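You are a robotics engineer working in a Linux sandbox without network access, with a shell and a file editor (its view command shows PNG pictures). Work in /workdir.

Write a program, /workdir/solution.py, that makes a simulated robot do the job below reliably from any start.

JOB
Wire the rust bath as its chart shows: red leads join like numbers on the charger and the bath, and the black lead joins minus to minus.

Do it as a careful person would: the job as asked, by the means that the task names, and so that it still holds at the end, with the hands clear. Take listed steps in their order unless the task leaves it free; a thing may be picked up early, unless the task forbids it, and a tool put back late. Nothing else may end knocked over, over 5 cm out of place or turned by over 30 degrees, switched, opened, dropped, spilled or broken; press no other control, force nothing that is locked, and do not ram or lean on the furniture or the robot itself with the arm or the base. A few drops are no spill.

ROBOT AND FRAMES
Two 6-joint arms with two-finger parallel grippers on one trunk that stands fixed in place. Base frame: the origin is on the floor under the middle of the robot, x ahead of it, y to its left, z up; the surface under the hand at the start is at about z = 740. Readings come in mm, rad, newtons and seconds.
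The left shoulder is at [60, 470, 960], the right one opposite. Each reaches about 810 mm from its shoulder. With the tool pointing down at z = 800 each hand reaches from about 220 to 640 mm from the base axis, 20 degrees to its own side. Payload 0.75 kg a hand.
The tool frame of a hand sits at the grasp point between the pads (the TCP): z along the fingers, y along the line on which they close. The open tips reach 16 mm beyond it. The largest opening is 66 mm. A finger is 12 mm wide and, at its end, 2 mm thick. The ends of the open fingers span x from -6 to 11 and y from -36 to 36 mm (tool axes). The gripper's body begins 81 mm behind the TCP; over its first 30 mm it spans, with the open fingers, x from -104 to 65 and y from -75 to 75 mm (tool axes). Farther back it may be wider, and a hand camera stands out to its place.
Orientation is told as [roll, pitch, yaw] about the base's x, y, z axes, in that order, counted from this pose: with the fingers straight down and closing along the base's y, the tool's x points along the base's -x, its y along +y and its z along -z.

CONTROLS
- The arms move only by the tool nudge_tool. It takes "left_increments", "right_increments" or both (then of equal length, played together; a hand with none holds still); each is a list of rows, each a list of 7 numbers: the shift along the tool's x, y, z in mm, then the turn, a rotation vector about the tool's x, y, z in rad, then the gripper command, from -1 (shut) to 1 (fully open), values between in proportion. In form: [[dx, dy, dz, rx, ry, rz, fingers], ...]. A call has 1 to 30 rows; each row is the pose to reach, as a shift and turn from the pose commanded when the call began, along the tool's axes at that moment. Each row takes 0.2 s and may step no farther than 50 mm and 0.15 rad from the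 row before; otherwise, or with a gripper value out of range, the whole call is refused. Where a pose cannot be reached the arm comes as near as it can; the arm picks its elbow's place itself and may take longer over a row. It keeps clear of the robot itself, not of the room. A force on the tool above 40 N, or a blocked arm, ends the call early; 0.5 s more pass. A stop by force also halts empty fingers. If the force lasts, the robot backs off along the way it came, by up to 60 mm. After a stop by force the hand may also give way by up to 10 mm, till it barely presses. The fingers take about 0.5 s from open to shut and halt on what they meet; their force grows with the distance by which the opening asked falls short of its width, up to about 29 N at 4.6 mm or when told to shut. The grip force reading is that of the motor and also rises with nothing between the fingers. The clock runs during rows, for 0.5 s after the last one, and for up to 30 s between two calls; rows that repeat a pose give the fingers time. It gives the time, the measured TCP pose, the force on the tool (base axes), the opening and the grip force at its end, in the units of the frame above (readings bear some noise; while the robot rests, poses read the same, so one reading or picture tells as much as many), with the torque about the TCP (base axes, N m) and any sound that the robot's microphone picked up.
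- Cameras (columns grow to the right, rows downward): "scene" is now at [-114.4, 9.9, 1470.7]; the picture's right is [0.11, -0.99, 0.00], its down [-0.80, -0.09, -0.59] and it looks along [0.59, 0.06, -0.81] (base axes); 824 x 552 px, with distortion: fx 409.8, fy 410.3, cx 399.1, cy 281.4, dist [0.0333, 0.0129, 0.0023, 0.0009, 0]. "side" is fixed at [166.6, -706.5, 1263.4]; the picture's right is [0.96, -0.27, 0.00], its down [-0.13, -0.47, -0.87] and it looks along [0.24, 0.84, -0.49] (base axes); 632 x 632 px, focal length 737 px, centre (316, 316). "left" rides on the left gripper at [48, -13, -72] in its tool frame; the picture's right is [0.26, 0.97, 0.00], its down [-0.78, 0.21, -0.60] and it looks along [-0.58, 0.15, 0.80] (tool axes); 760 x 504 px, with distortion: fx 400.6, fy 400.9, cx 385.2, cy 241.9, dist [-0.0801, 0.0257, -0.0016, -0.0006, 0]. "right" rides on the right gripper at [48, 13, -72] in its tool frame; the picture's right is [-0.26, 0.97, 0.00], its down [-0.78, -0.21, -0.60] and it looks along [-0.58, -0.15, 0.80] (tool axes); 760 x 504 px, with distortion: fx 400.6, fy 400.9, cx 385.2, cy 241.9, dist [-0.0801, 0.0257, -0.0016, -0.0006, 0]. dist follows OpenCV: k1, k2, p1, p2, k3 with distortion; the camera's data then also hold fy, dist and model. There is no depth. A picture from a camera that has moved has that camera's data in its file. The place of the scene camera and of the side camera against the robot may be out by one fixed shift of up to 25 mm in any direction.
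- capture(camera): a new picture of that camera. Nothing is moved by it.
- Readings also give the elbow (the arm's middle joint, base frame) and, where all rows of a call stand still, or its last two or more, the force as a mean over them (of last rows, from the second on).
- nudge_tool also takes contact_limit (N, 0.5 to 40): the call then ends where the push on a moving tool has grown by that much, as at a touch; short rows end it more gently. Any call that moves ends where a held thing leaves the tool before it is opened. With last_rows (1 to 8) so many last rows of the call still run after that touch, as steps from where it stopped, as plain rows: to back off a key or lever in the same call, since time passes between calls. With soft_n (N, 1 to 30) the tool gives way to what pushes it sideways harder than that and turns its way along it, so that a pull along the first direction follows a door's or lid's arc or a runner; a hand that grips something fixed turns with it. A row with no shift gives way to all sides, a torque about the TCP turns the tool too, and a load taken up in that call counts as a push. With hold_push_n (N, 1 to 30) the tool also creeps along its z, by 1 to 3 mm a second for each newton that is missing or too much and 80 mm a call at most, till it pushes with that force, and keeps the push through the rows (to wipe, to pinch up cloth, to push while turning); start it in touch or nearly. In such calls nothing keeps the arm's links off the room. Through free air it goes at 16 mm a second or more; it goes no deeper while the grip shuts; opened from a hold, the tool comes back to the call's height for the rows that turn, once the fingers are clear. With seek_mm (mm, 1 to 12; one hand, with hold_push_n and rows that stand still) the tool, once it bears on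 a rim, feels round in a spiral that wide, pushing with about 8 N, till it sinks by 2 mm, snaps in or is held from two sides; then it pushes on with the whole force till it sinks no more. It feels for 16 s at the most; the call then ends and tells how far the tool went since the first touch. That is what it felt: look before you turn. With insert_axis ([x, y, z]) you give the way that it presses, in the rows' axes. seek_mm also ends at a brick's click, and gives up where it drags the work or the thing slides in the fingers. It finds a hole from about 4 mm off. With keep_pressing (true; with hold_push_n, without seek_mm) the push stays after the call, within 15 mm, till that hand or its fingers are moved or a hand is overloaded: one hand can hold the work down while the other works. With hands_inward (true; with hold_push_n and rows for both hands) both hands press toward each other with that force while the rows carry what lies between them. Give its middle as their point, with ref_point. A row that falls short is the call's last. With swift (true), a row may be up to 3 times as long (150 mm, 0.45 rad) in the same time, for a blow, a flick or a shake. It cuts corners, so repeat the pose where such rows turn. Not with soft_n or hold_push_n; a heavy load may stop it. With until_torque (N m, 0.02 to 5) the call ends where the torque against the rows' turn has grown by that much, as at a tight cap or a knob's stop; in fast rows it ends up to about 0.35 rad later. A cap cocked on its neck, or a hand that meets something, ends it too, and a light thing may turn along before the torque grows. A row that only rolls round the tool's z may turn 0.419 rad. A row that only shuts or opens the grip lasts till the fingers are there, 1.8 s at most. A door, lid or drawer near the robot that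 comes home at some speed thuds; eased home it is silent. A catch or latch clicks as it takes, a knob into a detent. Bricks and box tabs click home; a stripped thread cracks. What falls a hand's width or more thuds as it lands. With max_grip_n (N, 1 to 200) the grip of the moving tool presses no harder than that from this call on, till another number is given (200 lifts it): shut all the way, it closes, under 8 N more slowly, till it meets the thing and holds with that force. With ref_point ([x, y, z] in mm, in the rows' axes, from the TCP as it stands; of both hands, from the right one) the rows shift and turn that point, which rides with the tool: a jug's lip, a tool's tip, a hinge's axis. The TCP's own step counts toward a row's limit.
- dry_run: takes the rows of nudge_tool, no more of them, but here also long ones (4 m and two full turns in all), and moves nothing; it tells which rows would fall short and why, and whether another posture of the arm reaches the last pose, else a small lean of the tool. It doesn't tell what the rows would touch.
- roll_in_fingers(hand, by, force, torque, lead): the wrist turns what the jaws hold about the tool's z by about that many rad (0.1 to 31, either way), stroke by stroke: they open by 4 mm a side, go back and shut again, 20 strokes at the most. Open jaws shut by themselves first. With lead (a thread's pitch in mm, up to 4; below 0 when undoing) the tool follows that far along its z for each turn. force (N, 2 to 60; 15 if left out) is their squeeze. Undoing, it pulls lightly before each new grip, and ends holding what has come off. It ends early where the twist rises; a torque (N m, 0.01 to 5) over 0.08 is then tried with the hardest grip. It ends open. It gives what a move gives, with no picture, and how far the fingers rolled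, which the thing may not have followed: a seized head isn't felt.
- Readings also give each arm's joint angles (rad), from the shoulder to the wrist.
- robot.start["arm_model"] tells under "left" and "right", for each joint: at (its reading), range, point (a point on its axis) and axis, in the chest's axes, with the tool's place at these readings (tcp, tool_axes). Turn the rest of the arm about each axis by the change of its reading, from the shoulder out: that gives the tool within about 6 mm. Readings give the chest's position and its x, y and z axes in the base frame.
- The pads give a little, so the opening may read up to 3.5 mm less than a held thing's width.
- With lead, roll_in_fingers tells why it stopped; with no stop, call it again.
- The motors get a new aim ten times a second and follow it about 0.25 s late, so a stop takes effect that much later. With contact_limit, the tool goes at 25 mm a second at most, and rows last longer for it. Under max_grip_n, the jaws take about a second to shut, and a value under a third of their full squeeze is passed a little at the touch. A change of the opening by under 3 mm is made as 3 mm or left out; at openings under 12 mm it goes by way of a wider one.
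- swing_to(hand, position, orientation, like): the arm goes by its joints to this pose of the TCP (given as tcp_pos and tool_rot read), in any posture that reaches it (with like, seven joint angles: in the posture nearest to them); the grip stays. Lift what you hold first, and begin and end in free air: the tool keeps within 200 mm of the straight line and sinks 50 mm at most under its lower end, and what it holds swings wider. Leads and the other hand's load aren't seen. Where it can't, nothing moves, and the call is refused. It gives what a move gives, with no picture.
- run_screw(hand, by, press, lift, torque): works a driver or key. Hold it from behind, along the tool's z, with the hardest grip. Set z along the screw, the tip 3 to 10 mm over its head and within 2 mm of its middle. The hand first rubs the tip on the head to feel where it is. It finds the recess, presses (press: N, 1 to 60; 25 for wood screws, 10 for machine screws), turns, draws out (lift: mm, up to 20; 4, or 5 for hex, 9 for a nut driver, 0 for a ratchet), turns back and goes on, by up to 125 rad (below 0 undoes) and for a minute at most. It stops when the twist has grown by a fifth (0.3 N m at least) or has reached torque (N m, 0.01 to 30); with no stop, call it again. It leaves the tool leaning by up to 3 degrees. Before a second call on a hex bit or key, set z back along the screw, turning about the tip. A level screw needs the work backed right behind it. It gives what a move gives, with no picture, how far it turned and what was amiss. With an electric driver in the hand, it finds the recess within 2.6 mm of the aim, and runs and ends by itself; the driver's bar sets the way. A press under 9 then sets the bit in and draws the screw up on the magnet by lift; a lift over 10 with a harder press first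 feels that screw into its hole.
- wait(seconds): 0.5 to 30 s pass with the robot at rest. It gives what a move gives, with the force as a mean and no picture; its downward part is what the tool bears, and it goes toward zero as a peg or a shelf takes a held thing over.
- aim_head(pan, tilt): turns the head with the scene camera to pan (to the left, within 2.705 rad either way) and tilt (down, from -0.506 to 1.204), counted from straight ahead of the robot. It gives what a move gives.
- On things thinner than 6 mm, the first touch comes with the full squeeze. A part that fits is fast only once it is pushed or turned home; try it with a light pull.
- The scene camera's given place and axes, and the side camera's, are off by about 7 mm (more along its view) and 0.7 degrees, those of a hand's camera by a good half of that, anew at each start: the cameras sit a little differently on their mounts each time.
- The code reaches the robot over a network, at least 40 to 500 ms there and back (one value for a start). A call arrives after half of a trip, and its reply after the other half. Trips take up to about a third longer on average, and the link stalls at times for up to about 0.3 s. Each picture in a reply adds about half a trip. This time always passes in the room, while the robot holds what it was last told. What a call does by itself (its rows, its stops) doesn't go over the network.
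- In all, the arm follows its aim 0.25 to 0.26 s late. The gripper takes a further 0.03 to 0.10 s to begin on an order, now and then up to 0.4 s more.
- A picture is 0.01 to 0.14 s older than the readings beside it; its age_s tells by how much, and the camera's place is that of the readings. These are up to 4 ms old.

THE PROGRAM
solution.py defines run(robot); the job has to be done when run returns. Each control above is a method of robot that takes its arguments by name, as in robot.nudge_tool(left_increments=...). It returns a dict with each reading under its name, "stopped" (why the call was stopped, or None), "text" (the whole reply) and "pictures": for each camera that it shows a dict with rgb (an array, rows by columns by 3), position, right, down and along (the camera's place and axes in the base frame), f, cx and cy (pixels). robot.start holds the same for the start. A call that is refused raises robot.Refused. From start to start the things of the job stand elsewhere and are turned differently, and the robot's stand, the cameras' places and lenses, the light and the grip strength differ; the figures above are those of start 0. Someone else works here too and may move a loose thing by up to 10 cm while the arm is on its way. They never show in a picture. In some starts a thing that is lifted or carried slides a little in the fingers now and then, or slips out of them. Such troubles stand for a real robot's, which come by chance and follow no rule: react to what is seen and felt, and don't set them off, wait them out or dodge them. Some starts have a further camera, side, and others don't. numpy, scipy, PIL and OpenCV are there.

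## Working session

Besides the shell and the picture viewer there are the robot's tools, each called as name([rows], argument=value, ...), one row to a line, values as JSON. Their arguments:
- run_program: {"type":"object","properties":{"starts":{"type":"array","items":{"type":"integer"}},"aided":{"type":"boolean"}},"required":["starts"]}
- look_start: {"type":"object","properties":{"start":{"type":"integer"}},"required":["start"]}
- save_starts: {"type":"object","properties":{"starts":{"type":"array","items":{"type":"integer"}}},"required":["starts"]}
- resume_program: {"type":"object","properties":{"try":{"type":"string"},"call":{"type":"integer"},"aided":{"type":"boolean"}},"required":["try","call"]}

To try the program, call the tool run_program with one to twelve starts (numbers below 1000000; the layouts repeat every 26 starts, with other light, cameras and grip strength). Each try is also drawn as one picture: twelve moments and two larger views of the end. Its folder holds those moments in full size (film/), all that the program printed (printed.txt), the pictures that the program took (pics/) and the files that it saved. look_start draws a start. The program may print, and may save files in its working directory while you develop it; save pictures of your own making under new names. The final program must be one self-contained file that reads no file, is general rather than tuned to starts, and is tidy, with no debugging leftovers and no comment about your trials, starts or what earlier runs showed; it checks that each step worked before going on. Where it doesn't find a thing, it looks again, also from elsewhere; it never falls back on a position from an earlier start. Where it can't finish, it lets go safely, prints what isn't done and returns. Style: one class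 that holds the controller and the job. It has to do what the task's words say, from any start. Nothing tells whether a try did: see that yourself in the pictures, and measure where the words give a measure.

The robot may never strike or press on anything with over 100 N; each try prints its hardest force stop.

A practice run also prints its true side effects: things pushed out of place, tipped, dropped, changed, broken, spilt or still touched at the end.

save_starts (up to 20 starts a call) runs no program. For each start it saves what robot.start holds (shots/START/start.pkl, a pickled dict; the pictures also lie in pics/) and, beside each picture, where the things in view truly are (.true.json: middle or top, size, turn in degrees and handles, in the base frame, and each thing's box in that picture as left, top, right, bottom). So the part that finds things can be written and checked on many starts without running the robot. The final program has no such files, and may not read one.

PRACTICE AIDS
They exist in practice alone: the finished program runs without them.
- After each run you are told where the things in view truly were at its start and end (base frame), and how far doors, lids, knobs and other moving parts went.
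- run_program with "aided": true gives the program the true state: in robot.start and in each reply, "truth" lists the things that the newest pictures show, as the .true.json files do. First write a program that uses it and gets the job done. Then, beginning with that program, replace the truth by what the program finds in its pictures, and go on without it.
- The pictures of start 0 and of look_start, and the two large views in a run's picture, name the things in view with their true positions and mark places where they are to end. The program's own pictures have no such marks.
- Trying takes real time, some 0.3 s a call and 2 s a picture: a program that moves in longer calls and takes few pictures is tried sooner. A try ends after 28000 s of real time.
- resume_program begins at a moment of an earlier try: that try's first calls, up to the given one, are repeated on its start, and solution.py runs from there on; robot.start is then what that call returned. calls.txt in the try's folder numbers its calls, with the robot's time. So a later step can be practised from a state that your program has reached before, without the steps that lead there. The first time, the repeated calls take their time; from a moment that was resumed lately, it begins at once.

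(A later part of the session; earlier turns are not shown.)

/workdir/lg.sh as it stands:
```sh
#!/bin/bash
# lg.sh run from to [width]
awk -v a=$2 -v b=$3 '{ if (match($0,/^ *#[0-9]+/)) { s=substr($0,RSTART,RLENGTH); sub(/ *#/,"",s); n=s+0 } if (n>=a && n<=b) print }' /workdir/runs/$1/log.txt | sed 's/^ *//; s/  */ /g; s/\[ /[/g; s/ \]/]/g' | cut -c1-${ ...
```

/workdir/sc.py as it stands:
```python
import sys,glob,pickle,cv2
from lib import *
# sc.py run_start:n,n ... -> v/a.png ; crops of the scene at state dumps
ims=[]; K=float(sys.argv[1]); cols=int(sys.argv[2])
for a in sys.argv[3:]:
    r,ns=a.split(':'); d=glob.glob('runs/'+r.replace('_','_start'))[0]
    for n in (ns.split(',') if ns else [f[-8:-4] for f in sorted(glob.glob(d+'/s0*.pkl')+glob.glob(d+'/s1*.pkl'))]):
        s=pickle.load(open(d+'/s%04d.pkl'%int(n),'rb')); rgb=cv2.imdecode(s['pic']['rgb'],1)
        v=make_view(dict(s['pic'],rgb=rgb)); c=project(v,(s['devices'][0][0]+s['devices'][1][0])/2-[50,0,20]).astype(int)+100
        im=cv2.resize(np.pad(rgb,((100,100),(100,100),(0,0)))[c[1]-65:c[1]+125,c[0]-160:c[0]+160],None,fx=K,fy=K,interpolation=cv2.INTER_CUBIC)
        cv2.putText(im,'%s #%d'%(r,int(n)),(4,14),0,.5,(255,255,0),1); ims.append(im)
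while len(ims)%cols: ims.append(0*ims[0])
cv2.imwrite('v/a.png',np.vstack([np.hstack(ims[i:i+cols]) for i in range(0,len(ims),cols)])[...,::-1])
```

View /workdir/runs/050_start73/film.png

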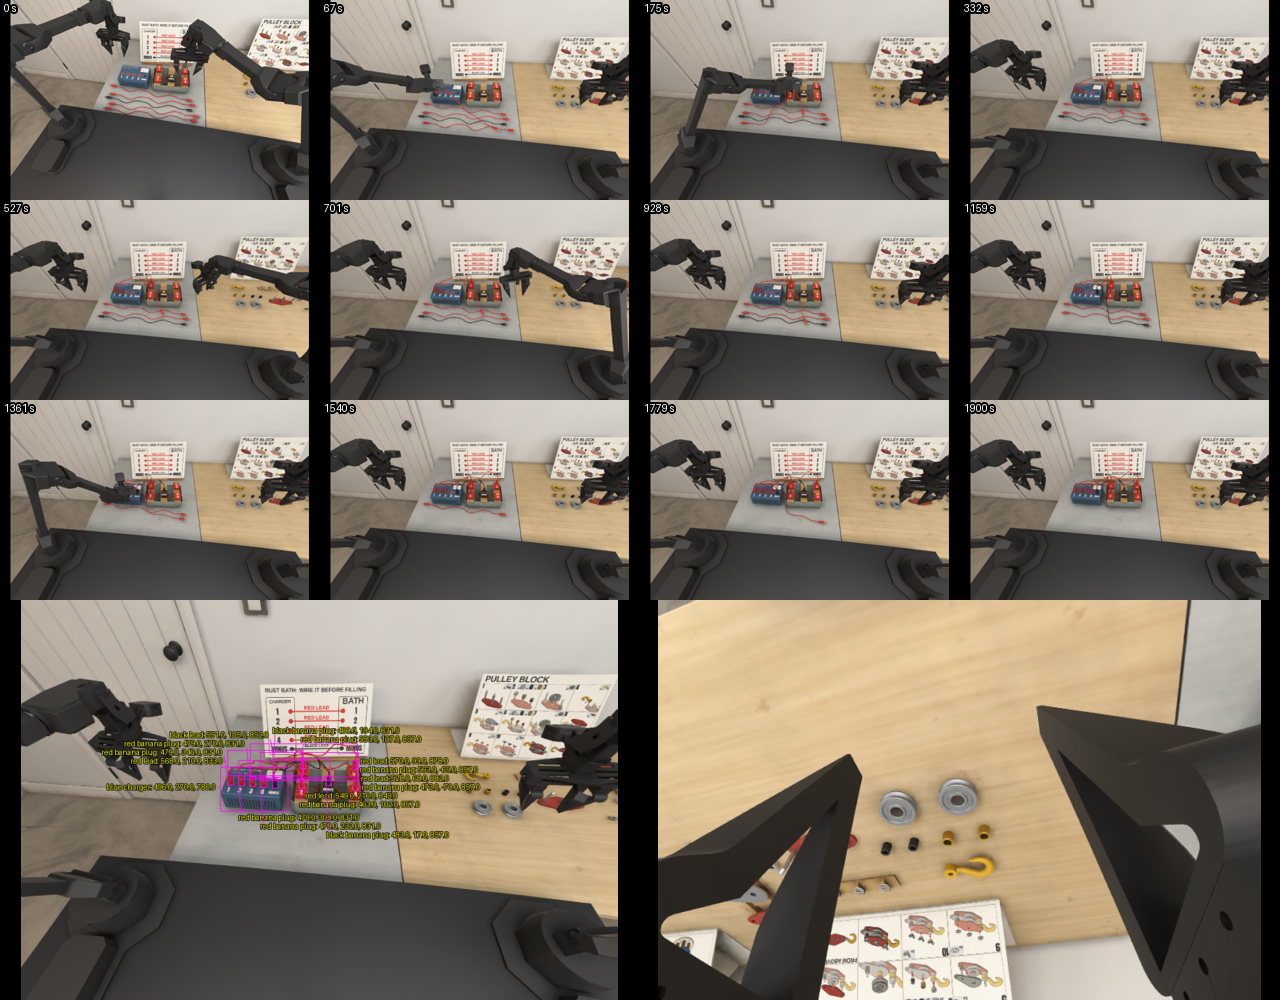

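```bash
cd /workdir && ./lg.sh 050_start73 208 300 170 | grep -v ' #[0-9]* t[0-9]' | head -90; python3 sc.py 3 2 050_73:212,220
```

```text
#208 t326 l 3 -> [477.9 307.3 869.8] F [0. 0. 1.] w 25.6 {'max_grip_n': 200.0} 
#209 t328 l 5 c[450.1 304.2 885.8] -> [452.5 304.9 886.8] F [4. -1. -3.] w 25.6 
#210 t330 l 3 m[408.3 299.5 959.8] -> [407.8 299.9 961.2] F [3. -2. -0.] w 25.6 
survey
#211 t332 l 9 m[300. 430. 1030.] -> [296.2 428.4 1033.6] F [-3. 0. -2.] w 65.6 
#212 pic scene 
dev charger [483.7 260.5 819.6] [-0. 0. 2.2] d [1.4 0.3 -0.1] score 0.57 [14, 17, 25, 22, 15]
dev bath [497.5 15.1 846.1] [0. 0. 0.] d [-0. 0. 0.] score 0.81 [8, 29, 27, 29, 28]
plugs K[304 -125 747]89/97 R[343 -142 747]77/91 R[377 -122 747]78/83 K[310 397 747]62/82 R[341 381 747]66/79 R[410 400 747]59/78 R[380 14 748]50/72 K[505 -109 748]37/54 K
plugs R[471 300 827]39/65 R[470 338 827]39/65
= stands c1 c2 b1 loose ['plugK[304. -125.]', 'plugR[380. 14.]', 'plugR[343. -142.]', 'plugR[377. -122.]', 'plugR[341. 381.]', 'plugK[310. 397.]', 'plugR[410. 400.]']
advance bath 2
choose_plug bath 2
= plugR[380. 14.]
shift plugR[380. 14.] left
take left plugR[380. 14.] False
#213 t355 l 20 m[373. 52.8 907.9] -> [362.6 108.3 922.9] F [-2. 4. -1.] w 65.6 
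#214 t357 l 4 m[373. 52.8 907.9] -> [373.5 53.3 907.7] F [-3. 4. -1.] w 65.6 
#215 t359 l 6 c[399.6 35.3 847.9] -> [399.3 34.4 848.6] F [-3. 4. 0.] w 65.6 
spot left plugR[380. 14.]
#216 pic left 
plugs R[366 -151 749]57/84 R[400 -127 749]37/63 K[324 -139 746]26/71 R[551 -267 747]33/50 R[378 9 754]30/50
!! the plug is not where it was
!! the plug is not where it was
!! the plug is not where it was
!! the plug is not where it was
mishap: the plug is not where it was
recover
survey
#217 t363 l 4 m[380.9 58.1 950.] -> [385.3 57.9 932.3] F [1. -2. -2.] w 65.6 
#218 t368 l 20 m[300. 430. 1030.] -> [311.1 380.9 1021.6] F [3. -1. 1.] w 65.6 
#219 t370 l 4 m[300. 430. 1030.] -> [300. 430.6 1029.8] F [3. -2. 1.] w 65.6 
#220 pic scene 
dev charger [482.7 260.7 819.5] [-0. 0.1 -2.2] d [-1. 0.1 -0.1] score 0.58 [15, 16, 25, 24, 17]
dev bath [497.5 15.1 846.1] [0. 0. -0.] d [-0. 0. 0.] score 0.81 [8, 29, 27, 29, 28]
plugs K[304 -125 747]89/97 R[377 -122 747]81/90 R[342 -142 747]76/90 K[310 397 747]64/83 R[341 381 747]67/80 R[410 399 747]57/78 R[380 14 748]50/72 K[505 -110 748]37/54 K
plugs R[470 300 828]40/65 R[470 338 828]39/65
= stands c1 c2 b1 loose ['plugK[304. -125.]', 'plugR[380. 14.]?', 'plugR[342. -142.]', 'plugR[377. -122.]', 'plugR[341. 381.]', 'plugK[310. 397.]', 'plugR[410. 399.]']
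advance bath 2
choose_plug bath 2
= plugR[380. 14.]
search [380. 13.9 747.5] <function Wiring.advance.<locals>.<lambda> at 0x7f104d38ccc0>
#221 t375 l 10 m[344.7 92.8 980.] -> [345.5 97.1 980.6] F [-2. 4. -1.] w 65.6 
#222 t377 l 5 c[344.7 92.8 933.7] -> [345.1 91.1 935.2] F [1. -1. 1.] w 65.6 
#223 pic left 
plugs R[406 -113 745]76/86 R[392 18 746]29/58 R[371 -133 749]20/52
plugs 
#224 t381 l 15 m[337.4 39.5 980.] -> [337.2 40.1 960.9] F [3. -7. -0.] w 65.6 
#225 t383 l 2 c[337.4 39.5 949.9] -> [337.7 39.4 947.6] F [4. -6. 2.] w 65.6 
#226 pic left 
plugs K[333 -133 745]72/92 R[389 15 748]32/59
plugs 
#227 t388 l 16 m[444.2 107.9 980.] -> [441.8 107.1 977.8] F [5. -6. 1.] w 65.6 
#228 t390 l 6 c[444.2 107.9 933.7] -> [444.6 107.5 940.8] F [1. -1. 2.] w 65.6 
#229 pic left 
plugs R[375 -145 746]56/79 K[338 -124 747]30/40
plugs 
#230 t393 l 9 m[300. 430. 1030.] -> [300.8 427.4 1024.] F [3. -0. 1.] w 65.6 
#231 t396 r 9 m[365.8 -145. 980.] -> [369.4 -147.8 976.6] F [-4. -4. -2.] w 65.9 
#232 t397 r 3 c[365.8 -145. 949.9] -> [365.9 -143.9 950.4] F [0. 2. 2.] w 65.9 
#233 pic right 
plugs R[338 -126 746]100/100 R[374 -104 744]100/100 K[298 -109 745]55/80
plugs 
#234 t401 r 7 m[300. -430. 1030.] -> [299.9 -427. 1024.5] F [2. 1. 2.] w 65.9 
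#235 t406 l 20 m[200.2 36.4 980.] -> [202.5 39.1 980.3] F [-2. 5. -2.] w 65.6 
#236 t407 l 4 c[200.2 36.4 949.9] -> [200.8 34.9 950.8] F [-0. -1. 1.] w 65.6 
#237 pic left 
plugs R[416 -113 747]99/97 R[402 28 749]73/81
plugs 
#238 t413 l 20 m[300. 430. 1030.] -> [296.7 408.5 1018.3] F [2. -1. 1.] w 65.6 
#239 t414 l 4 c[300. 430. 1030.] -> [297.6 431. 1030.2] F [0. 1. -1.] w 65.6 
#240 t417 r 8 m[432.8 -198.2 980.] -> [432.8 -202.2 983.4] F [-4. -4. -2.] w 65.9 
#241 t419 r 5 c[432.8 -198.2 933.7] -> [434.3 -195.3 936.1] F [1. 1. 2.] w 65.9 
#242 pic right 
plugs R[368 53 748]86/53 R[377 -107 746]20/67
plugs 
#243 t422 r 7 m[300. -430. 1030.] -> [304.8 -428. 1025.6] F [3. 0. 1.] w 65.9 
#244 t424 l 8 m[365.3 238.8 980.] -> [367.4 242.1 986.] F [-4. 2. -2.] w 65.6 
#245 t426 l 4 c[365.3 238.8 949.9] -> [367.4 238. 951.2] F [1. -0. 1.] w 65.6 
#246 pic left 
plugs R[345 404 746]92/97 R[415 431 747]86/96 K[316 416 748]25/43
plugs 
#247 t430 l 12 m[494.3 233.9 980.] -> [488.6 232.4 973.5] F [-4. 3. -1.] w 65.6 
#248 t432 l 4 c[494.3 233.9 949.9] -> [494.6 233.9 938.4] F [0. -2. 1.] w 65.6 
#249 pic left 
plugs R[351 378 747]25/69
plugs R[519 316 834]13/44
#250 t438 l 18 m[300. 430. 1030.] -> [301.5 428.9 1024.3] F [3. 0. 1.] w 65.6 
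#251 t441 r 11 m[216.3 -134.6 980.] -> [216.6 -139.7 978.6] F [-2. -4. -2.] w 65.9 
#252 t443 r 4 c[216.3 -134.6 949.9] -> [217. -131.9 950.9] F [1. 1. 2.] w 65.9 
```

```bash
cd /workdir && ./lg.sh 050_start76 374 388 190; cat sc.py; cat t34.py
```

```text
#374 t532 l 10 m[300. 430. 1030.] -> [294.4 429.1 1030.9] F [-0. -1. -3.] w 65.8 
#375 pic scene 
dev charger [486.7 140.5 819.5] [0. 0.1 1.6] d [0.1 0.6 -0.1] score 0.60 [11, 16, 24, 24, 10]
dev bath [493.1 -101.8 845.2] [0. -0. -0.] d [0.1 -0. -0.1] score 0.82 [8, 13, 29, 30, 29]
plugs K[327 -252 747]84/95 R[349 -255 747]79/92 R[383 -253 747]80/90 R[381 269 747]77/89 R[350 267 747]70/87 K[503 -601 748]17/40
plugs R[477 180 828]40/65 R[481 217 827]40/65 K[471 67 827]32/65 K[541 64 828]20/50
= stands c1 c2 cminus b1 b2 loose ['plugK[327. -252.]', 'plugR[349. -255.]', 'plugR[383. -253.]', 'plugR[381. 269.]', 'plugR[350. 267.]']
advance bath minus
choose_plug bath minus
= plugK[327. -252.]
take right plugK[327. -252.] True
#376 t538 r 14 m[301.6 -297.7 906.9] -> [303.9 -298.8 910.4] F [-1. 1. 3.] w 65.8 
#377 t540 r 6 c[324.6 -300.7 846.9] -> [326.9 -300. 847.3] F [-0. 0. 1.] w 65.8 
spot right plugK[327. -252.]
#378 pic right 
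plugs R[353 -285 746]100/100 R[389 -283 744]100/100 K[330 -281 742]51/95 K[452 177 748]15/42
= plugK[330. -281.]
#379 t542 r 6 c[328.9 -280.4 791.5] -> [326.7 -283.8 792.1] F [-1. -2. 1.] w 27.8 
#380 t544 r 2 c[328.9 -280.4 791.5] -> [329. -279.5 789.9] F [-3. -2. 3.] w 27.8 
#381 pic right 
plugs R[351 -285 747]97/96 K[329 -282 742]42/93
#382 t546 r 3 c[327.9 -280.5 768.7] -> [328.9 -279. 769.4] F [1. 0. 2.] w 27.8 
#383 pic right 
plugs R[351 -286 748]53/90 K[329 -282 743]36/96
close_on right plugK[329. -282.] 0 (1.57,-0.13,False) True
lower right [327.5 -280.6 752.8] R[88. -7. 0.] 6
#384 t547 r 2 c[327.5 -280.6 762.8] -> [329.8 -279. 767.7] F [-6. -4. 27.] w 26.8 
#385 t548 r 2 c[327.5 -280.6 760.3] -> [330.5 -278.8 768.] F [-1. 1. 7.] w 27.5 ['stops so far: 1, the hardest at 44 N', 'stopped in row 2 (right hand): the force on the tool passed its limi
!! the right arm was stopped: stopped in row 2 (right hand): the force on the tool passed its limit at 44 N (the readings are from after the stop); the commanded pose is now the measured one
!! the right arm was stopped: stopped in row 2 (right hand): the force on the tool passed its limit at 44 N (the readings are from after the stop); the commanded pose is now the measured one
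!! the right arm was stopped: stopped in row 2 (right hand): the force on the tool passed its limit at 44 N (the readings are from after the stop); the commanded pose is now the measured one
!! the right arm was stopped: stopped in row 2 (right hand): the force on the tool passed its limit at 44 N (the readings are from after the stop); the commanded pose is now the measured one
mishap: the right arm was stopped: stopped in row 2 (right hand): the force on the tool passed its limit at 44 N (the readings are from after the stop); the commanded pose is now the measure
recover
survey
#386 t550 r 6 m[330.5 -278.8 950.] -> [329.2 -280.2 939.6] F [0. 0. -2.] w 27.8 ['stops so far: 1, the hardest at 44 N']
#387 t554 r 14 m[300. -430. 1030.] -> [299.2 -429.6 1030.7] F [0. 0. -2.] w 65.8 ['stops so far: 1, the hardest at 44 N']
#388 pic scene 
dev charger [486.3 140.9 819.5] [0. 0.1 0.2] d [-0.4 0.5 -0.] score 0.62 [10, 15, 24, 24, 11]
dev bath [493.3 -101.9 845.1] [0. -0. 0.] d [0.1 -0. -0.1] score 0.82 [8, 13, 29, 30, 30]
plugs K[327 -252 747]84/96 R[350 -255 747]77/94 R[383 -253 747]81/91 R[381 269 747]75/88 R[350 267 747]69/85 K[502 -601 748]18/41
plugs R[481 217 827]40/65 R[477 180 828]39/64 K[471 67 827]30/65
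= stands c1 c2 cminus b1 b2 loose ['plugK[327. -252.]', 'plugR[350. -255.]', 'plugR[383. -253.]', 'plugR[381. 269.]', 'plugR[350. 267.]']
advance bath minus
choose_plug bath minus
= plugK[327. -252.]
take right plugK[327. -252.] True
import sys,glob,pickle,cv2
from lib import *
# sc.py run_start:n,n ... -> v/a.png ; crops of the scene at state dumps
ims=[]; K=float(sys.argv[1]); cols=int(sys.argv[2])
for a in sys.argv[3:]:
    r,ns=a.split(':'); d=glob.glob('runs/'+r.replace('_','_start'))[0]
    for n in (ns.split(',') if ns else [f[-8:-4] for f in sorted(glob.glob(d+'/s0*.pkl')+glob.glob(d+'/s1*.pkl'))]):
        s=pickle.load(open(d+'/s%04d.pkl'%int(n),'rb')); rgb=cv2.imdecode(s['pic']['rgb'],1)
        v=make_view(dict(s['pic'],rgb=rgb)); c=project(v,(s['devices'][0][0]+s['devices'][1][0])/2-[50,0,20]).astype(int)+100
        im=cv2.resize(np.pad(rgb,((100,100),(100,100),(0,0)))[c[1]-65:c[1]+125,c[0]-160:c[0]+160],None,fx=K,fy=K,interpolation=cv2.INTER_CUBIC)
        cv2.putText(im,'%s #%d'%(r,int(n)),(4,14),0,.5,(255,255,0),1); ims.append(im)
while len(ims)%cols: ims.append(0*ims[0])
cv2.imwrite('v/a.png',np.vstack([np.hstack(ims[i:i+cols]) for i in range(0,len(ims),cols)])[...,::-1])
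import re,glob,sys,cv2,numpy as np
want=sys.argv[1]; rows=[]; K=float(sys.argv[2]); N=int(sys.argv[3])
for a in sys.argv[4:]:
    d='runs/'+a.replace('_','_start'); T=[l.strip() for l in open(d+'/log.txt')]
    i=next(i for i,l in enumerate(T) if l.startswith('approach '+want))
    j=next((j for j in range(i,len(T)) if T[j] in('survey',)),len(T))
    pics=[int(l.split()[0][1:]) for l in T[i:j] if re.match(r'#\d+ pic',l)][:N]
    row=[]
    for n in pics:
        im=cv2.resize(cv2.imread(d+'/o%03d.jpg'%n)[:400,60:700],None,fx=K,fy=K,interpolation=cv2.INTER_AREA); cv2.putText(im,'%s #%d %s'%(a,n,T[i].split()[-1]),(4,im.shape[0]-6),0,.5,(0,255,255),1); row.append(im)
    while len(row)<N: row.append(0*row[0])
    rows.append(np.hstack(row))
cv2.imwrite('v/a.png',np.vstack(rows))
```

```bash
cd /workdir && python3 - <<'EOF'
import cv2,numpy as np
a=cv2.imread('v/a.png')[:,:960]
ims=[cv2.imread('runs/050_start73/o%03d.jpg'%n) for n in (216,223,226,237)]
b=np.vstack([np.hstack(ims[:2]),np.hstack(ims[2:])])
a=np.pad(a,((0,0),(0,b.shape[1]-960),(0,0)))
cv2.imwrite('v/b.png',np.vstack([a,b]))
EOF
cat vis.py | sed -n 150,324p
```

```text
            info = J.T @ (J * w[:, None]) + np.eye(len(x))
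            step = np.linalg.solve(info, J.T @ (w * miss) - x / spread)
        x = x + step * spread
    return Bag(x=x, good=trust * (np.abs(miss - J @ step) < 1.3), shown=in_sight(view, px, 3))


def circle(x, y, radius, layer, n):
    a = np.arange(n) * 2 * np.pi / n
    return np.c_[x + radius * np.cos(a), y + radius * np.sin(a), 0 * a, -np.sin(a), np.cos(a), 0 * a, np.full(n, layer)]


def placed(outline, p, R):
    return np.c_[outline[:, :3] @ R.T + p, outline[:, 3:6] @ R.T, outline[:, 6]]


def strip(a, b, n, layer):
    a, b = np.asarray(a, float), np.asarray(b, float)
    at = a + (b - a) * (np.arange(n)[:, None] + 0.5) / n
    return np.c_[at, np.tile(unit(b - a), (n, 1)), np.full(n, layer)]


def finger_outline(width):
    """The edges of both fingers that the hand's camera sees, in tool axes."""
    parts = []
    for side in (1, -1):
        at = np.array([(14.3, 15.1, -15), (8.5, 2.5, 14), (8, 0, 15), (-1.3, 0, 15), (-2, 0.1, 14), (-14.2, 3.5, -20)])
        at = (at + [0, width / 2, 0]) * [1, side, 1]
        part = np.vstack([strip(at[0], at[1], 14, DARK), strip(at[2], at[3], 5, DARK), strip(at[4], at[5], 14, DARK)])
        part[:, 3:6] *= side
        parts.append(part)
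    return np.vstack(parts)


def finger_mask(view, p, R, width, sides=(1, -1)):
    mask = np.zeros(view.rgb.shape[:2], np.uint8)
    tip = [(8.3, 0, 15), (8.3, 2, 15), (-1.6, 0, 15), (-25, 6.5, -50), (16, 19, -24), (14.3, 3, -15), (23, 6, -45), (0, 22, -50)]
    root = [(16, 19, -24), (25, 23, -38), (27, 23, -50), (23, 6, -45), (-25, 6.5, -50), (-25, 25, -65), (20, 40, -62), (20, 4, -62)]
    for side in sides:
        for part in (tip, root):
            px = project(view, p + ((np.array(part) + [0, width / 2, 0]) * [1, side, 1]) @ R.T)
            cv2.fillConvexPoly(mask, cv2.convexHull(px.round().astype(np.int32)), 1)
    return cv2.dilate(mask, np.ones((3, 3), np.uint8)).astype(bool)


BODY, TIP, PIN = 14.5, 30.5, 1.85
ENDS = slice(-17, None)


def plug_outline(eye, centre, axis, colour):
    """The silhouette of a banana plug seen from eye; centre is the middle of its body, axis points to the pin.

    The sides come first, then the ENDS of the body and of the pin."""
    half, body, pin, tip = BODY, 7.5, PIN, TIP
    across = unit(np.cross(centre - eye, axis))
    away = np.cross(axis, across)
    range_ = (centre - eye) @ away
    parts = []
    for s0, r0, s1, r1, n, layer in ((1.5 - half, body, half - 1.5, body, 12, colour), (half + 3, pin, tip - 2, pin, 8, GOLD),
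                                     (-22.5, 3.1, -half - 3, 3.95, 5, colour)):
        for side in (1, -1):
            lean = r0 / range_
            out = side * across * np.sqrt(1 - lean ** 2) - away * lean
            ends = [centre + s0 * axis + r0 * out, centre + s1 * axis + r1 * out]
            parts.append(strip(*ends[::side], n, layer))
    for s, r, end, angles, layer in ((half, body, 1, (-.95, -.75, -.55, .55, .75, .95), colour), (-half, body, -1, (-1.1, -.9, .9, 1.1), colour)):
        a = np.array(angles)[:, None]
        rim = away * -np.sign((centre + s * axis - eye) @ axis) * end
        at = centre + s * axis + r * (np.sin(a) * across + np.cos(a) * rim)
        parts.append(np.c_[at, -end * (np.cos(a) * across - np.sin(a) * rim), np.full(len(a), layer)])
    a = np.linspace(-0.9, 0.9, 7)[:, None]
    ball = centre + (tip - pin) * axis
    ahead = np.cross(across, unit(ball - eye))
    parts.append(np.c_[ball + pin * (np.sin(a) * across + np.cos(a) * ahead), np.sin(a) * ahead - np.cos(a) * across, np.full(7, GOLD)])
    return np.vstack(parts)


def plug_score(view, centres, axes, colour):
    """How well plugs at these poses agree with the colours of the picture, from 0 to 1."""
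    across = unit(np.cross(centres - view.p, axes))
    pad = 2 * np.linalg.norm(centres[0] - view.p) / view.f[0]
    groups = (([(s, t) for s in (-10, -5, 0, 5, 10) for t in (-4, 0, 4)], colour, 1, 0),
              ([(-18, 0), (-21, 0)], colour, 1, 0.3),
              ([(20, 0), (23, 0), (26, 0)], GOLD, 1, 0.4),
              ([(s, t * (10.5 + pad)) for s in (-9, 0, 9) for t in (-1, 1)], colour, 0, 0),
              ([(s, t * (6 + pad)) for s in (17 + pad, 25, -20 - pad) for t in (-1, 1)] + [(25, 0), (34, 0)], colour, 0, 0),
              ([(24, -5 - pad), (24, 5 + pad), (35 + pad, 0)], GOLD, 0, 0.6))
    score = 1.0
    for spots, layer, wanted, floor in groups:
        s, t = np.array(spots, float).T
        px = project(view, centres[:, None] + s[:, None] * axes[:, None] + t[:, None] * across[:, None])
        match = np.where(in_sight(view, px), 1 - np.abs(sample(view.paint, layer, px) - wanted), 0.2 if wanted else 0.8)
        score = score * (floor + (1 - floor) * match.mean(1))
    return score


def fit_lying(view, p, axis, colour, lift):
    """Sharpens the pose of a lying plug on its outline; its height may be out by lift."""
    grain = np.linalg.norm(p - view.p) / view.f[0]
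    yaw, ahead, aside = grid(np.radians(np.arange(-12, 13, 3)), np.arange(-4, 4.1), np.arange(-4.2, 4.3, 0.7))
    shifts = p + ahead[:, None] * flat(axis) + aside[:, None] * np.cross(UP, flat(axis))
    turns = turn(yaw[:, None] * UP)
    best = edge_support(view, placed(plug_outline(view.p, p, axis, colour), -p, np.eye(3)), shifts, turns, max(1.3, 0.8 / grain)).argmax()
    p, axis = shifts[best], turns[best] @ axis

    def pose(x):
        return p + x[:3], unit(axis + x[3] * np.cross(UP, axis) + x[4] * UP)

    fit = fit_outline(view, lambda x: plug_outline(view.p, *pose(x), colour), [4, 4, lift, .15, 0.02 * lift + 0.02], [max(2., 1.3 / grain), 2, 2, 2])
    p, axis = pose(fit.x)
    return Bag(p=p, axis=axis, colour=colour, paint=plug_score(view, p[None], axis[None], colour)[0],
               edges=fit.good.sum() / (0.7 * fit.shown.sum() + 0.3 * len(fit.good)))


def fit_resting(view, p, axis, colour, lift):
    """Like fit_lying, but a plug that is seen from close by may also lie tilted across a cord."""
    best = fit_lying(view, p, flat(axis), colour, lift)
    if np.linalg.norm(p - view.p) < 260 and 0.3 < best.edges < 0.8:
        sight = (view.p - p) / (view.p - p)[2]
        tilted = [fit_lying(view, p + rise * sight, unit(flat(axis) + tilt * UP), colour, lift) for tilt in (-0.4, 0.4) for rise in (0, 7)]
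        best = max([best] + [fit for fit in tilted if fit.edges > best.edges + 0.1], key=lambda fit: fit.edges)
    return best


def lying_plugs(view, z=747.5, lift=6., allowed=lambda spots: True):
    """The plugs that lie level at height z."""
    yaw, ahead, aside = grid(np.radians(np.arange(0, 360, 8)), np.arange(-9, 10, 3), (-2, 0, 2))
    axes = np.c_[np.cos(yaw), np.sin(yaw), 0 * yaw]
    shifts = ahead[:, None] * axes + aside[:, None] * np.cross(UP, axes)
    plugs = []
    for colour in (RED, DARK):
        depth = cv2.distanceTransform(((view.paint[colour] > 0.5) & ~view.hidden).astype(np.uint8), cv2.DIST_L2, 5)
        rows, columns = np.nonzero((depth >= cv2.dilate(depth, np.ones((5, 5), np.uint8))) & (depth > 1.5))
        if not len(rows):
            continue
        spots = on_level(view, np.c_[columns, rows], z)
        radius = depth[rows, columns] * ((spots - view.p) @ view.R[:, 2]) / view.f[0]
        keep = (radius > 4) & (radius < 14) & (np.abs(spots[:, 0] - 450) < 300) & (np.abs(spots[:, 1]) < 600) & allowed(spots)
        tried = np.zeros((0, 3))
        for spot in spots[keep][np.argsort(-radius[keep])]:
            if (np.linalg.norm(tried - spot, axis=1) < 7).any():
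                continue
            tried = np.vstack([tried, spot])
            score = plug_score(view, spot + shifts, axes, colour)
            if score.max() > 0.25:
                best = (score > 0.9 * score.max()) & (axes @ axes[score.argmax()] > 0)
                plugs.append(fit_resting(view, spot + shifts[best].mean(0), axes[best].mean(0), colour, lift))
    plugs.sort(key=lambda plug: -plug.edges * plug.paint ** 0.5)
    return [a for i, a in enumerate(plugs) if all(np.linalg.norm(a.p - b.p) > 14 for b in plugs[:i])]


CELL = 2.5
CELLS = np.stack(np.meshgrid(np.arange(160, 680, CELL), np.arange(-480, 560, CELL), [742.], indexing="ij"), -1)[:, :, 0]


def cell_of(points):
    at = np.round((points[..., :2] - CELLS[0, 0, :2]) / CELL).astype(int)
    return np.clip(at[..., 0], 0, CELLS.shape[0] - 1), np.clip(at[..., 1], 0, CELLS.shape[1] - 1)


def cord_map(view, colour):
    """How much each cell of the table looks like a cord or a plug of this colour, from 0 to 1."""
    tone = sample(view.edge, colour, project(view, CELLS)).astype(np.float32)
    return ramp(cv2.morphologyEx(tone, cv2.MORPH_TOPHAT, np.ones((11, 11), np.uint8)), 12, 40)


def cord_lengths(view, ends, colour):
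    """The lengths of the ways between cord ends on the table, where bare table counts many times over."""
    toll = 21 - 20 * cord_map(view, colour)
    index = np.arange(toll.size).reshape(toll.shape)
    links = [(index[:-1], index[1:], 1), (index[:, :-1], index[:, 1:], 1), (index[:-1, :-1], index[1:, 1:], 1.41), (index[:-1, 1:], index[1:, :-1], 1.41)]
    a, b = (np.concatenate([link[i].ravel() for link in links]) for i in (0, 1))
    steps = np.concatenate([np.full(link[0].size, link[2] * CELL) for link in links])
    graph = coo_matrix((steps * (toll.ravel()[a] + toll.ravel()[b]) / 2, (a, b)), (toll.size, toll.size))
    nodes = index[cell_of(ends)]
    return dijkstra(graph, directed=False, indices=nodes)[:, nodes]
```

View /workdir/v/b.png

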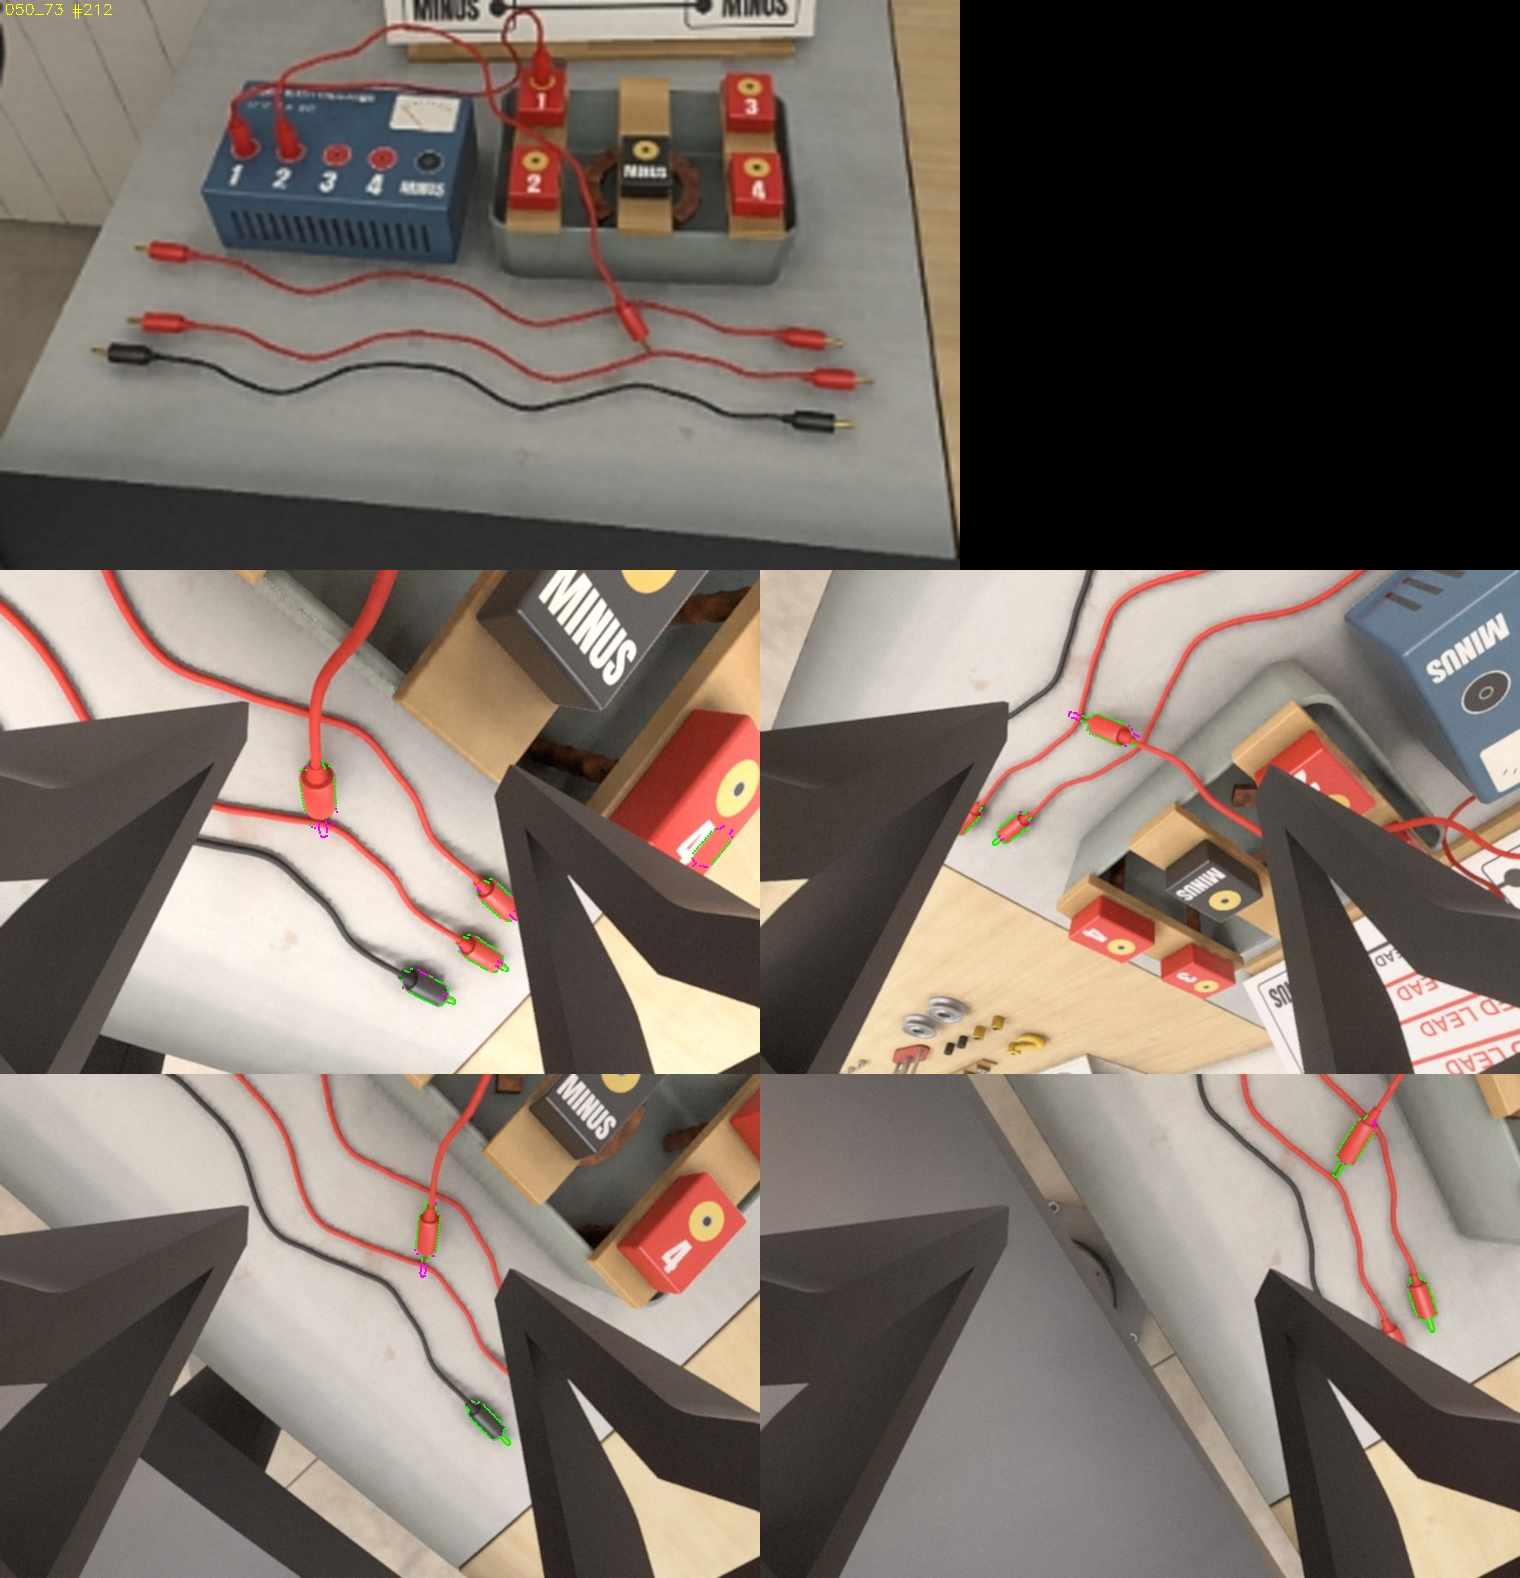

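```bash
cd /workdir && ./lg.sh 050_start73 254 262 170 | grep -v ' #[0-9]* t[0-9]' | head -20;  ./lg.sh 050_start73 400 456 170 | grep -v '^!!' | grep -v '^dev' | head -110; ls runs/050_start73/pics | head -5; grep -n 'search' -A12 runs/043_start47/log.txt | grep 'plugs ' | head -20 | cut -c1-150
```

```text
#254 t447 r 11 m[300. -430. 1030.] -> [301.9 -426.2 1023.9] F [4. 1. 1.] w 65.9 
shift plugR[355. 19.] left
take left plugR[355. 19.] False
#255 t461 l 20 m[349. 57. 906.7] -> [348.5 80.8 914.5] F [-1. 5. -0.] w 65.6 
#256 t462 l 4 c[349. 57. 906.7] -> [349.1 56.3 906.4] F [-3. 4. 0.] w 65.6 
#257 t464 l 6 c[373.3 40.5 846.7] -> [373.5 40.2 846.] F [-3. 4. 0.] w 65.6 
spot left plugR[355. 19.]
#258 pic left 
plugs R[369 -149 747]58/81 K[328 -135 745]33/65 R[403 -121 750]20/61 R[381 13 756]33/47
!! the plug is not where it was
!! the plug is not where it was
!! the plug is not where it was
!! the plug is not where it was
mishap: the plug is not where it was
recover
survey
#259 t468 l 3 m[373.5 40.2 950.] -> [374.1 41.7 927.] F [-1. 0. -2.] w 65.6 
#260 t473 l 20 m[300. 430. 1030.] -> [304.6 410.5 1031.4] F [2. -1. 1.] w 65.6 
#261 t474 l 3 c[300. 430. 1030.] -> [298.5 430.2 1029.7] F [2. 0. 1.] w 65.6 
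#262 pic scene 
#400 t841 l 11 m[349.5 80.5 908.7] -> [349.7 84.4 911.4] F [-2. 3. -2.] w 65.6 
#401 t842 l 3 m[359.8 37.5 848.7] -> [360.6 38. 848.6] F [-2. 4. 1.] w 65.6 
spot left plugR[359. 42.]
#402 pic left 
plugs R[382 21 757]66/78
= plugR[382. 21.]
#403 t845 l 3 m[379.4 24.1 808.2] -> [377. 22.2 807.7] F [-3. 4. 0.] w 23.4 
#404 t846 l 2 c[379.4 24.1 808.2] -> [380.1 23. 807.8] F [2. -3. -1.] w 23.4 
#405 pic left 
plugs R[380 20 761]76/72
#406 t849 l 4 c[377.4 23.2 789.1] -> [377.8 23. 790.5] F [1. -1. 1.] w 23.4 
#407 pic left 
plugs R[380 20 761]71/76
close_on left plugR[380. 20.] 0 (1.57,-0.33,False) False
lower left [377.4 23.5 772.1] R[52. -19. 0.] 6
#408 t852 l 2 c[377.4 23.5 782.1] -> [377.1 25.2 780.6] F [-1. 1. 1.] w 23.4 
#409 t853 l 2 c[377.4 23.5 777.1] -> [377.1 23.4 776.8] F [-0. 1. 2.] w 23.4 
#410 t854 l 2 c[377.4 23.5 774.6] -> [377.4 23.2 774.7] F [-0. 0. 2.] w 23.4 
#411 t856 l 2 c[377.4 23.5 772.1] -> [377.5 23.4 772.5] F [0. 0. 2.] w 23.4 
#412 t857 l 2 c[377.4 23.5 769.6] -> [377.9 22.5 770.6] F [-4. 3. 1.] w 23.4 
#413 t858 l 2 c[377.4 23.5 767.1] -> [378.1 22.9 767.2] F [-0. 0. 0.] w 23.4 
#414 t859 l 2 c[377.4 23.5 764.6] -> [378.5 23.1 765.6] F [-3. 5. 2.] w 23.4 
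#415 t861 l 2 c[377.4 23.5 762.1] -> [377.4 23.4 762.5] F [-2. 3. 2.] w 23.4 
= -9.64
#416 t862 l 2 c[377.4 23.4 762.5] -> [377.5 22.9 762.5] F [-2. 3. 2.] w 23.4 
#417 t864 l 3 -> [377.4 22.5 762.5] F [-2. 2. 2.] w 13.8 {'max_grip_n': 200.0} 
= True
#418 t865 l 4 m[386.5 34.4 847.5] -> [381.5 36.2 826.2] F [1. -0. -3.] w 13.8 
#419 pic left 
held False 0.20 0.06 [0.3 0.1 2.6] slant 59.8
held True 0.45 0.29 [-4.3 0.2 3.] slant 76.4
mishap: the plug does not sit well in the fingers
recover
put_back
pull_out
#420 t868 l 5 c[381.5 36.2 830.2] F-2 -> [381.7 36.7 832.8] F [0. 1. -3.] w 13.8 
#421 t870 l 7 c[381.5 36.2 836.8] F-5 -> [383.5 33.4 845.3] F [3. -5. -2.] w 13.8 
#422 t871 l 2 c[383.5 33.4 845.3] -> [383.2 34. 850.9] F [-3. 4. 0.] w 13.8 
= True
#423 t873 l 3 m[363.6 60.3 916.2] -> [366. 58.4 902.] F [2. -4. -1.] w 13.8 
lay [295. 15. 747.5] [-0.5 -0.9 0.] 28
#424 t874 l 3 m[302.1 20.8 902.] -> [301.5 24.5 916.4] F [-2. 5. -1.] w 13.8 
#425 t876 l 3 m[326.3 11.8 825.] -> [320.9 10.1 825.2] F [-2. 4. 0.] w 13.8 
#426 t878 l 4 c[316.3 -5.6 796.] -> [317.2 -5. 795.6] F [-2. 5. 0.] w 13.8 
lower left [316.3 -5.6 755.] R[60. 0. 0.] 28
#427 t879 l 2 c[316.3 -5.6 787.] -> [317.2 -6.9 787.3] F [-0. -1. 2.] w 13.8 
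#428 t880 l 2 c[316.3 -5.6 784.5] -> [315.8 -5.3 783.] F [1. -2. 2.] w 13.8 
#429 t881 l 2 c[316.3 -5.6 779.5] -> [316.1 -5.8 781.] F [-2. 4. 1.] w 13.8 
#430 t883 l 2 c[316.3 -5.6 777.] -> [316.3 -6.2 779.] F [-2. 4. 1.] w 13.8 
#431 t884 l 2 c[316.3 -5.6 774.5] -> [316.4 -5.6 776.5] F [0. -1. 2.] w 13.8 
#432 t885 l 2 c[316.3 -5.6 772.] -> [316.3 -5.3 773.6] F [0. -0. 1.] w 13.8 
#433 t886 l 2 c[316.3 -5.6 769.5] -> [316.2 -5.2 771.4] F [0. -1. 1.] w 13.8 
#434 t888 l 2 c[316.3 -5.6 767.] -> [316.4 -5.5 768.4] F [1. -2. 2.] w 13.8 
#435 t889 l 2 c[316.3 -5.6 764.5] -> [315.6 -3.8 763.9] F [-2. 3. 1.] w 13.8 
#436 t890 l 2 c[316.3 -5.6 762.] -> [315.8 -4.1 761.8] F [-1. 3. 2.] w 13.8 
#437 t892 l 2 c[316.3 -5.6 759.5] -> [315.7 -4.6 761.7] F [-3. 6. 5.] w 13.8 
= 6.70
#438 t893 l 3 -> [316.3 -5.7 760.2] F [1. -2. 1.] w 29.8 {'max_grip_n': 200.0} 
#439 t896 l 7 c[316.3 -5.7 820.2] -> [316.1 -3.8 814.4] F [-0. 0. -3.] w 29.8 
survey
#440 t897 l 4 m[316.1 -3.8 950.] -> [316.2 -3.4 949.9] F [-0. 1. -2.] w 29.8 
#441 t900 l 10 m[300. 430. 1030.] -> [300.1 429.1 1034.3] F [3. -0. 1.] w 65.6 
#442 pic scene 
plugs K[304 -125 747]90/97 R[313 -13 747]93/93 R[342 -142 747]75/89 R[377 -122 747]80/85 R[341 381 747]67/80 K[310 397 747]61/82 R[410 400 747]60/78 K[505 -110 748]35/54 
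plugs R[470 300 827]39/65 R[470 338 828]39/65
= stands c1 c2 b1 loose ['plugK[304. -125.]', 'plugR[313. -13.]', 'plugR[342. -142.]', 'plugR[377. -122.]', 'plugR[341. 381.]', 'plugK[310. 397.]', 'plugR[410. 400.]']
advance bath 2
choose_plug bath 2
= plugR[313. -13.]
take left plugR[313. -13.] True
#443 t906 l 13 m[318.9 -5.7 908.1] -> [316.4 2.7 905.9] F [-2. 3. -0.] w 65.6 
#444 t907 l 3 m[314.7 -40.4 848.1] -> [315.8 -40.2 848.5] F [-2. 4. 0.] w 65.6 
spot left plugR[313. -13.]
#445 pic left 
plugs R[316 -4 749]91/100 R[361 -136 743]80/95 R[395 -112 743]60/94
mishap: the plug lies otherwise than it seemed
recover
survey
#446 t911 l 3 m[315.8 -40.2 950.] -> [314.8 -39.8 926.4] F [1. 1. -2.] w 65.6 
#447 t914 l 11 m[300. 430. 1030.] -> [299.7 427.3 1030.7] F [3. -1. 1.] w 65.6 
#448 pic scene 
plugs K[304 -125 747]91/97 R[312 -14 747]92/93 R[342 -142 747]72/88 R[377 -122 747]77/82 R[341 380 747]68/80 K[310 397 747]63/82 R[410 400 747]59/78 K[505 -109 748]37/56 
plugs R[470 300 827]39/65 R[470 338 828]39/65
= stands c1 c2 b1 loose ['plugK[304. -125.]', 'plugR[312. -14.]', 'plugR[342. -142.]', 'plugR[377. -122.]', 'plugR[341. 380.]', 'plugK[310. 397.]', 'plugR[410. 400.]']
advance bath 2
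choose_plug bath 2
= plugR[312. -14.]
take left plugR[312. -14.] True
#449 t919 l 13 m[319.2 -7.1 906.9] -> [315.6 1.2 903.5] F [-2. 4. -1.] w 65.6 
#450 t921 l 3 m[315.2 -42.5 846.9] -> [316.6 -41.5 846.6] F [-2. 5. 0.] w 65.6 
spot left plugR[312. -14.]
#451 pic left 
plugs R[317 -4 749]93/100 R[362 -136 744]39/84 R[396 -113 743]33/73
mishap: the plug lies otherwise than it seemed
recover
survey
#452 t924 l 3 m[316.6 -41.5 950.] -> [315.4 -41.2 925.9] F [0. 0. -2.] w 65.6 
#453 t927 l 11 m[300. 430. 1030.] -> [301.7 428.7 1032.8] F [2. -0. 2.] w 65.6 
#454 pic scene 
plugs K[304 -125 747]90/97 R[312 -13 747]92/93 R[377 -122 747]80/90 R[342 -142 747]74/87 R[341 381 747]66/80 K[310 397 747]63/82 R[410 400 747]61/80 K[505 -110 748]36/54 
plugs R[471 300 827]39/65 R[470 338 828]39/65
= stands c1 c2 b1 loose ['plugK[304. -125.]', 'plugR[312. -13.]', 'plugR[342. -142.]', 'plugR[377. -122.]', 'plugR[341. 381.]', 'plugK[310. 397.]', 'plugR[410. 400.]']
advance bath 2
choose_plug bath 2
= plugR[312. -13.]
take right plugR[312. -13.] True
#455 t933 r 13 m[306.6 -25.6 908.1] -> [307.5 -27.3 906.3] F [-3. -6. 0.] w 65.9 
#456 t935 r 6 c[302.6 -7.7 848.1] -> [302.9 -8.5 847.4] F [-3. -7. 0.] w 65.9 
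spot right plugR[312. -13.]
000_left.json
000_left.png
000_right.json
000_right.png
000_scene.json
844-    plugs R[306 -32 744]80/88
845-    plugs 
849-    plugs R[ 366 -116  746]68/84 R[460 151 747]20/41
850-    plugs 
917-    plugs R[271 -22 745]100/100 R[ 334 -105  738]100/100 R[ 372 -118  739]100/94
918-    plugs R[463 240 828]31/49
923-    plugs R[ 396 -114  742]50/89 R[290 -27 745]35/78 K[564 188 747]28/40 R[356 -95 748]23/41
924-    plugs R[467 210 828]24/50
1003-    plugs R[271 -22 745]100/100 R[ 334 -105  738]100/100 R[ 372 -119  739]100/95
1004-    plugs R[462 240 828]30/49 R[474 218 827]25/51
1009-    plugs R[ 396 -114  741]66/86 R[290 -27 745]33/76
1010-    plugs R[466 208 829]23/47
1089-    plugs R[271 -22 745]100/100 R[ 334 -105  738]100/100 R[ 372 -119  739]100/95
1090-    plugs R[462 239 829]31/46 R[470 213 827]19/55
1095-    plugs R[ 395 -114  742]81/88 R[289 -26 743]40/80 R[ 355 -101  749]20/69
1096-    plugs R[465 209 830]24/48
1164-    plugs R[271 -22 744]100/100 R[ 334 -105  738]100/100 R[ 372 -118  739]100/95
1165-    plugs R[462 239 829]34/54
1170-    plugs R[ 395 -115  741]64/86 R[290 -27 745]33/76 K[564 188 747]24/42 R[356 -96 747]25/41
1171-    plugs R[466 209 828]23/49
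```

```bash
cd /workdir && ls runs/050_start73/pics | wc -l; ls runs/050_start73/pics | sed -n 100,110p; grep -n 'capture' runs/050_start73/calls.txt | sed -n 50,66p | cut -c1-150; cat runs/050_start73/pics/010_left.json | head -c 900
```

```text
350
211_left.png
249_scene.json
249_scene.png
254_left.json
254_left.png
258_scene.json
258_scene.png
261_left.json
261_left.png
264_left.json
264_left.png
287:287 527.0 s capture
290:290 531.3 s capture
295:295 563.5 s capture
299:299 573.1 s capture
302:302 580.1 s capture
305:305 586.2 s capture
308:308 592.7 s capture
311:311 598.7 s capture
316:316 610.5 s capture
320:320 617.8 s capture
324:324 625.6 s capture
327:327 629.9 s capture
332:332 656.2 s capture
336:336 665.6 s capture
339:339 672.5 s capture
342:342 678.6 s capture
345:345 685.2 s capturecat: runs/050_start73/pics/010_left.json: No such file or directory
```

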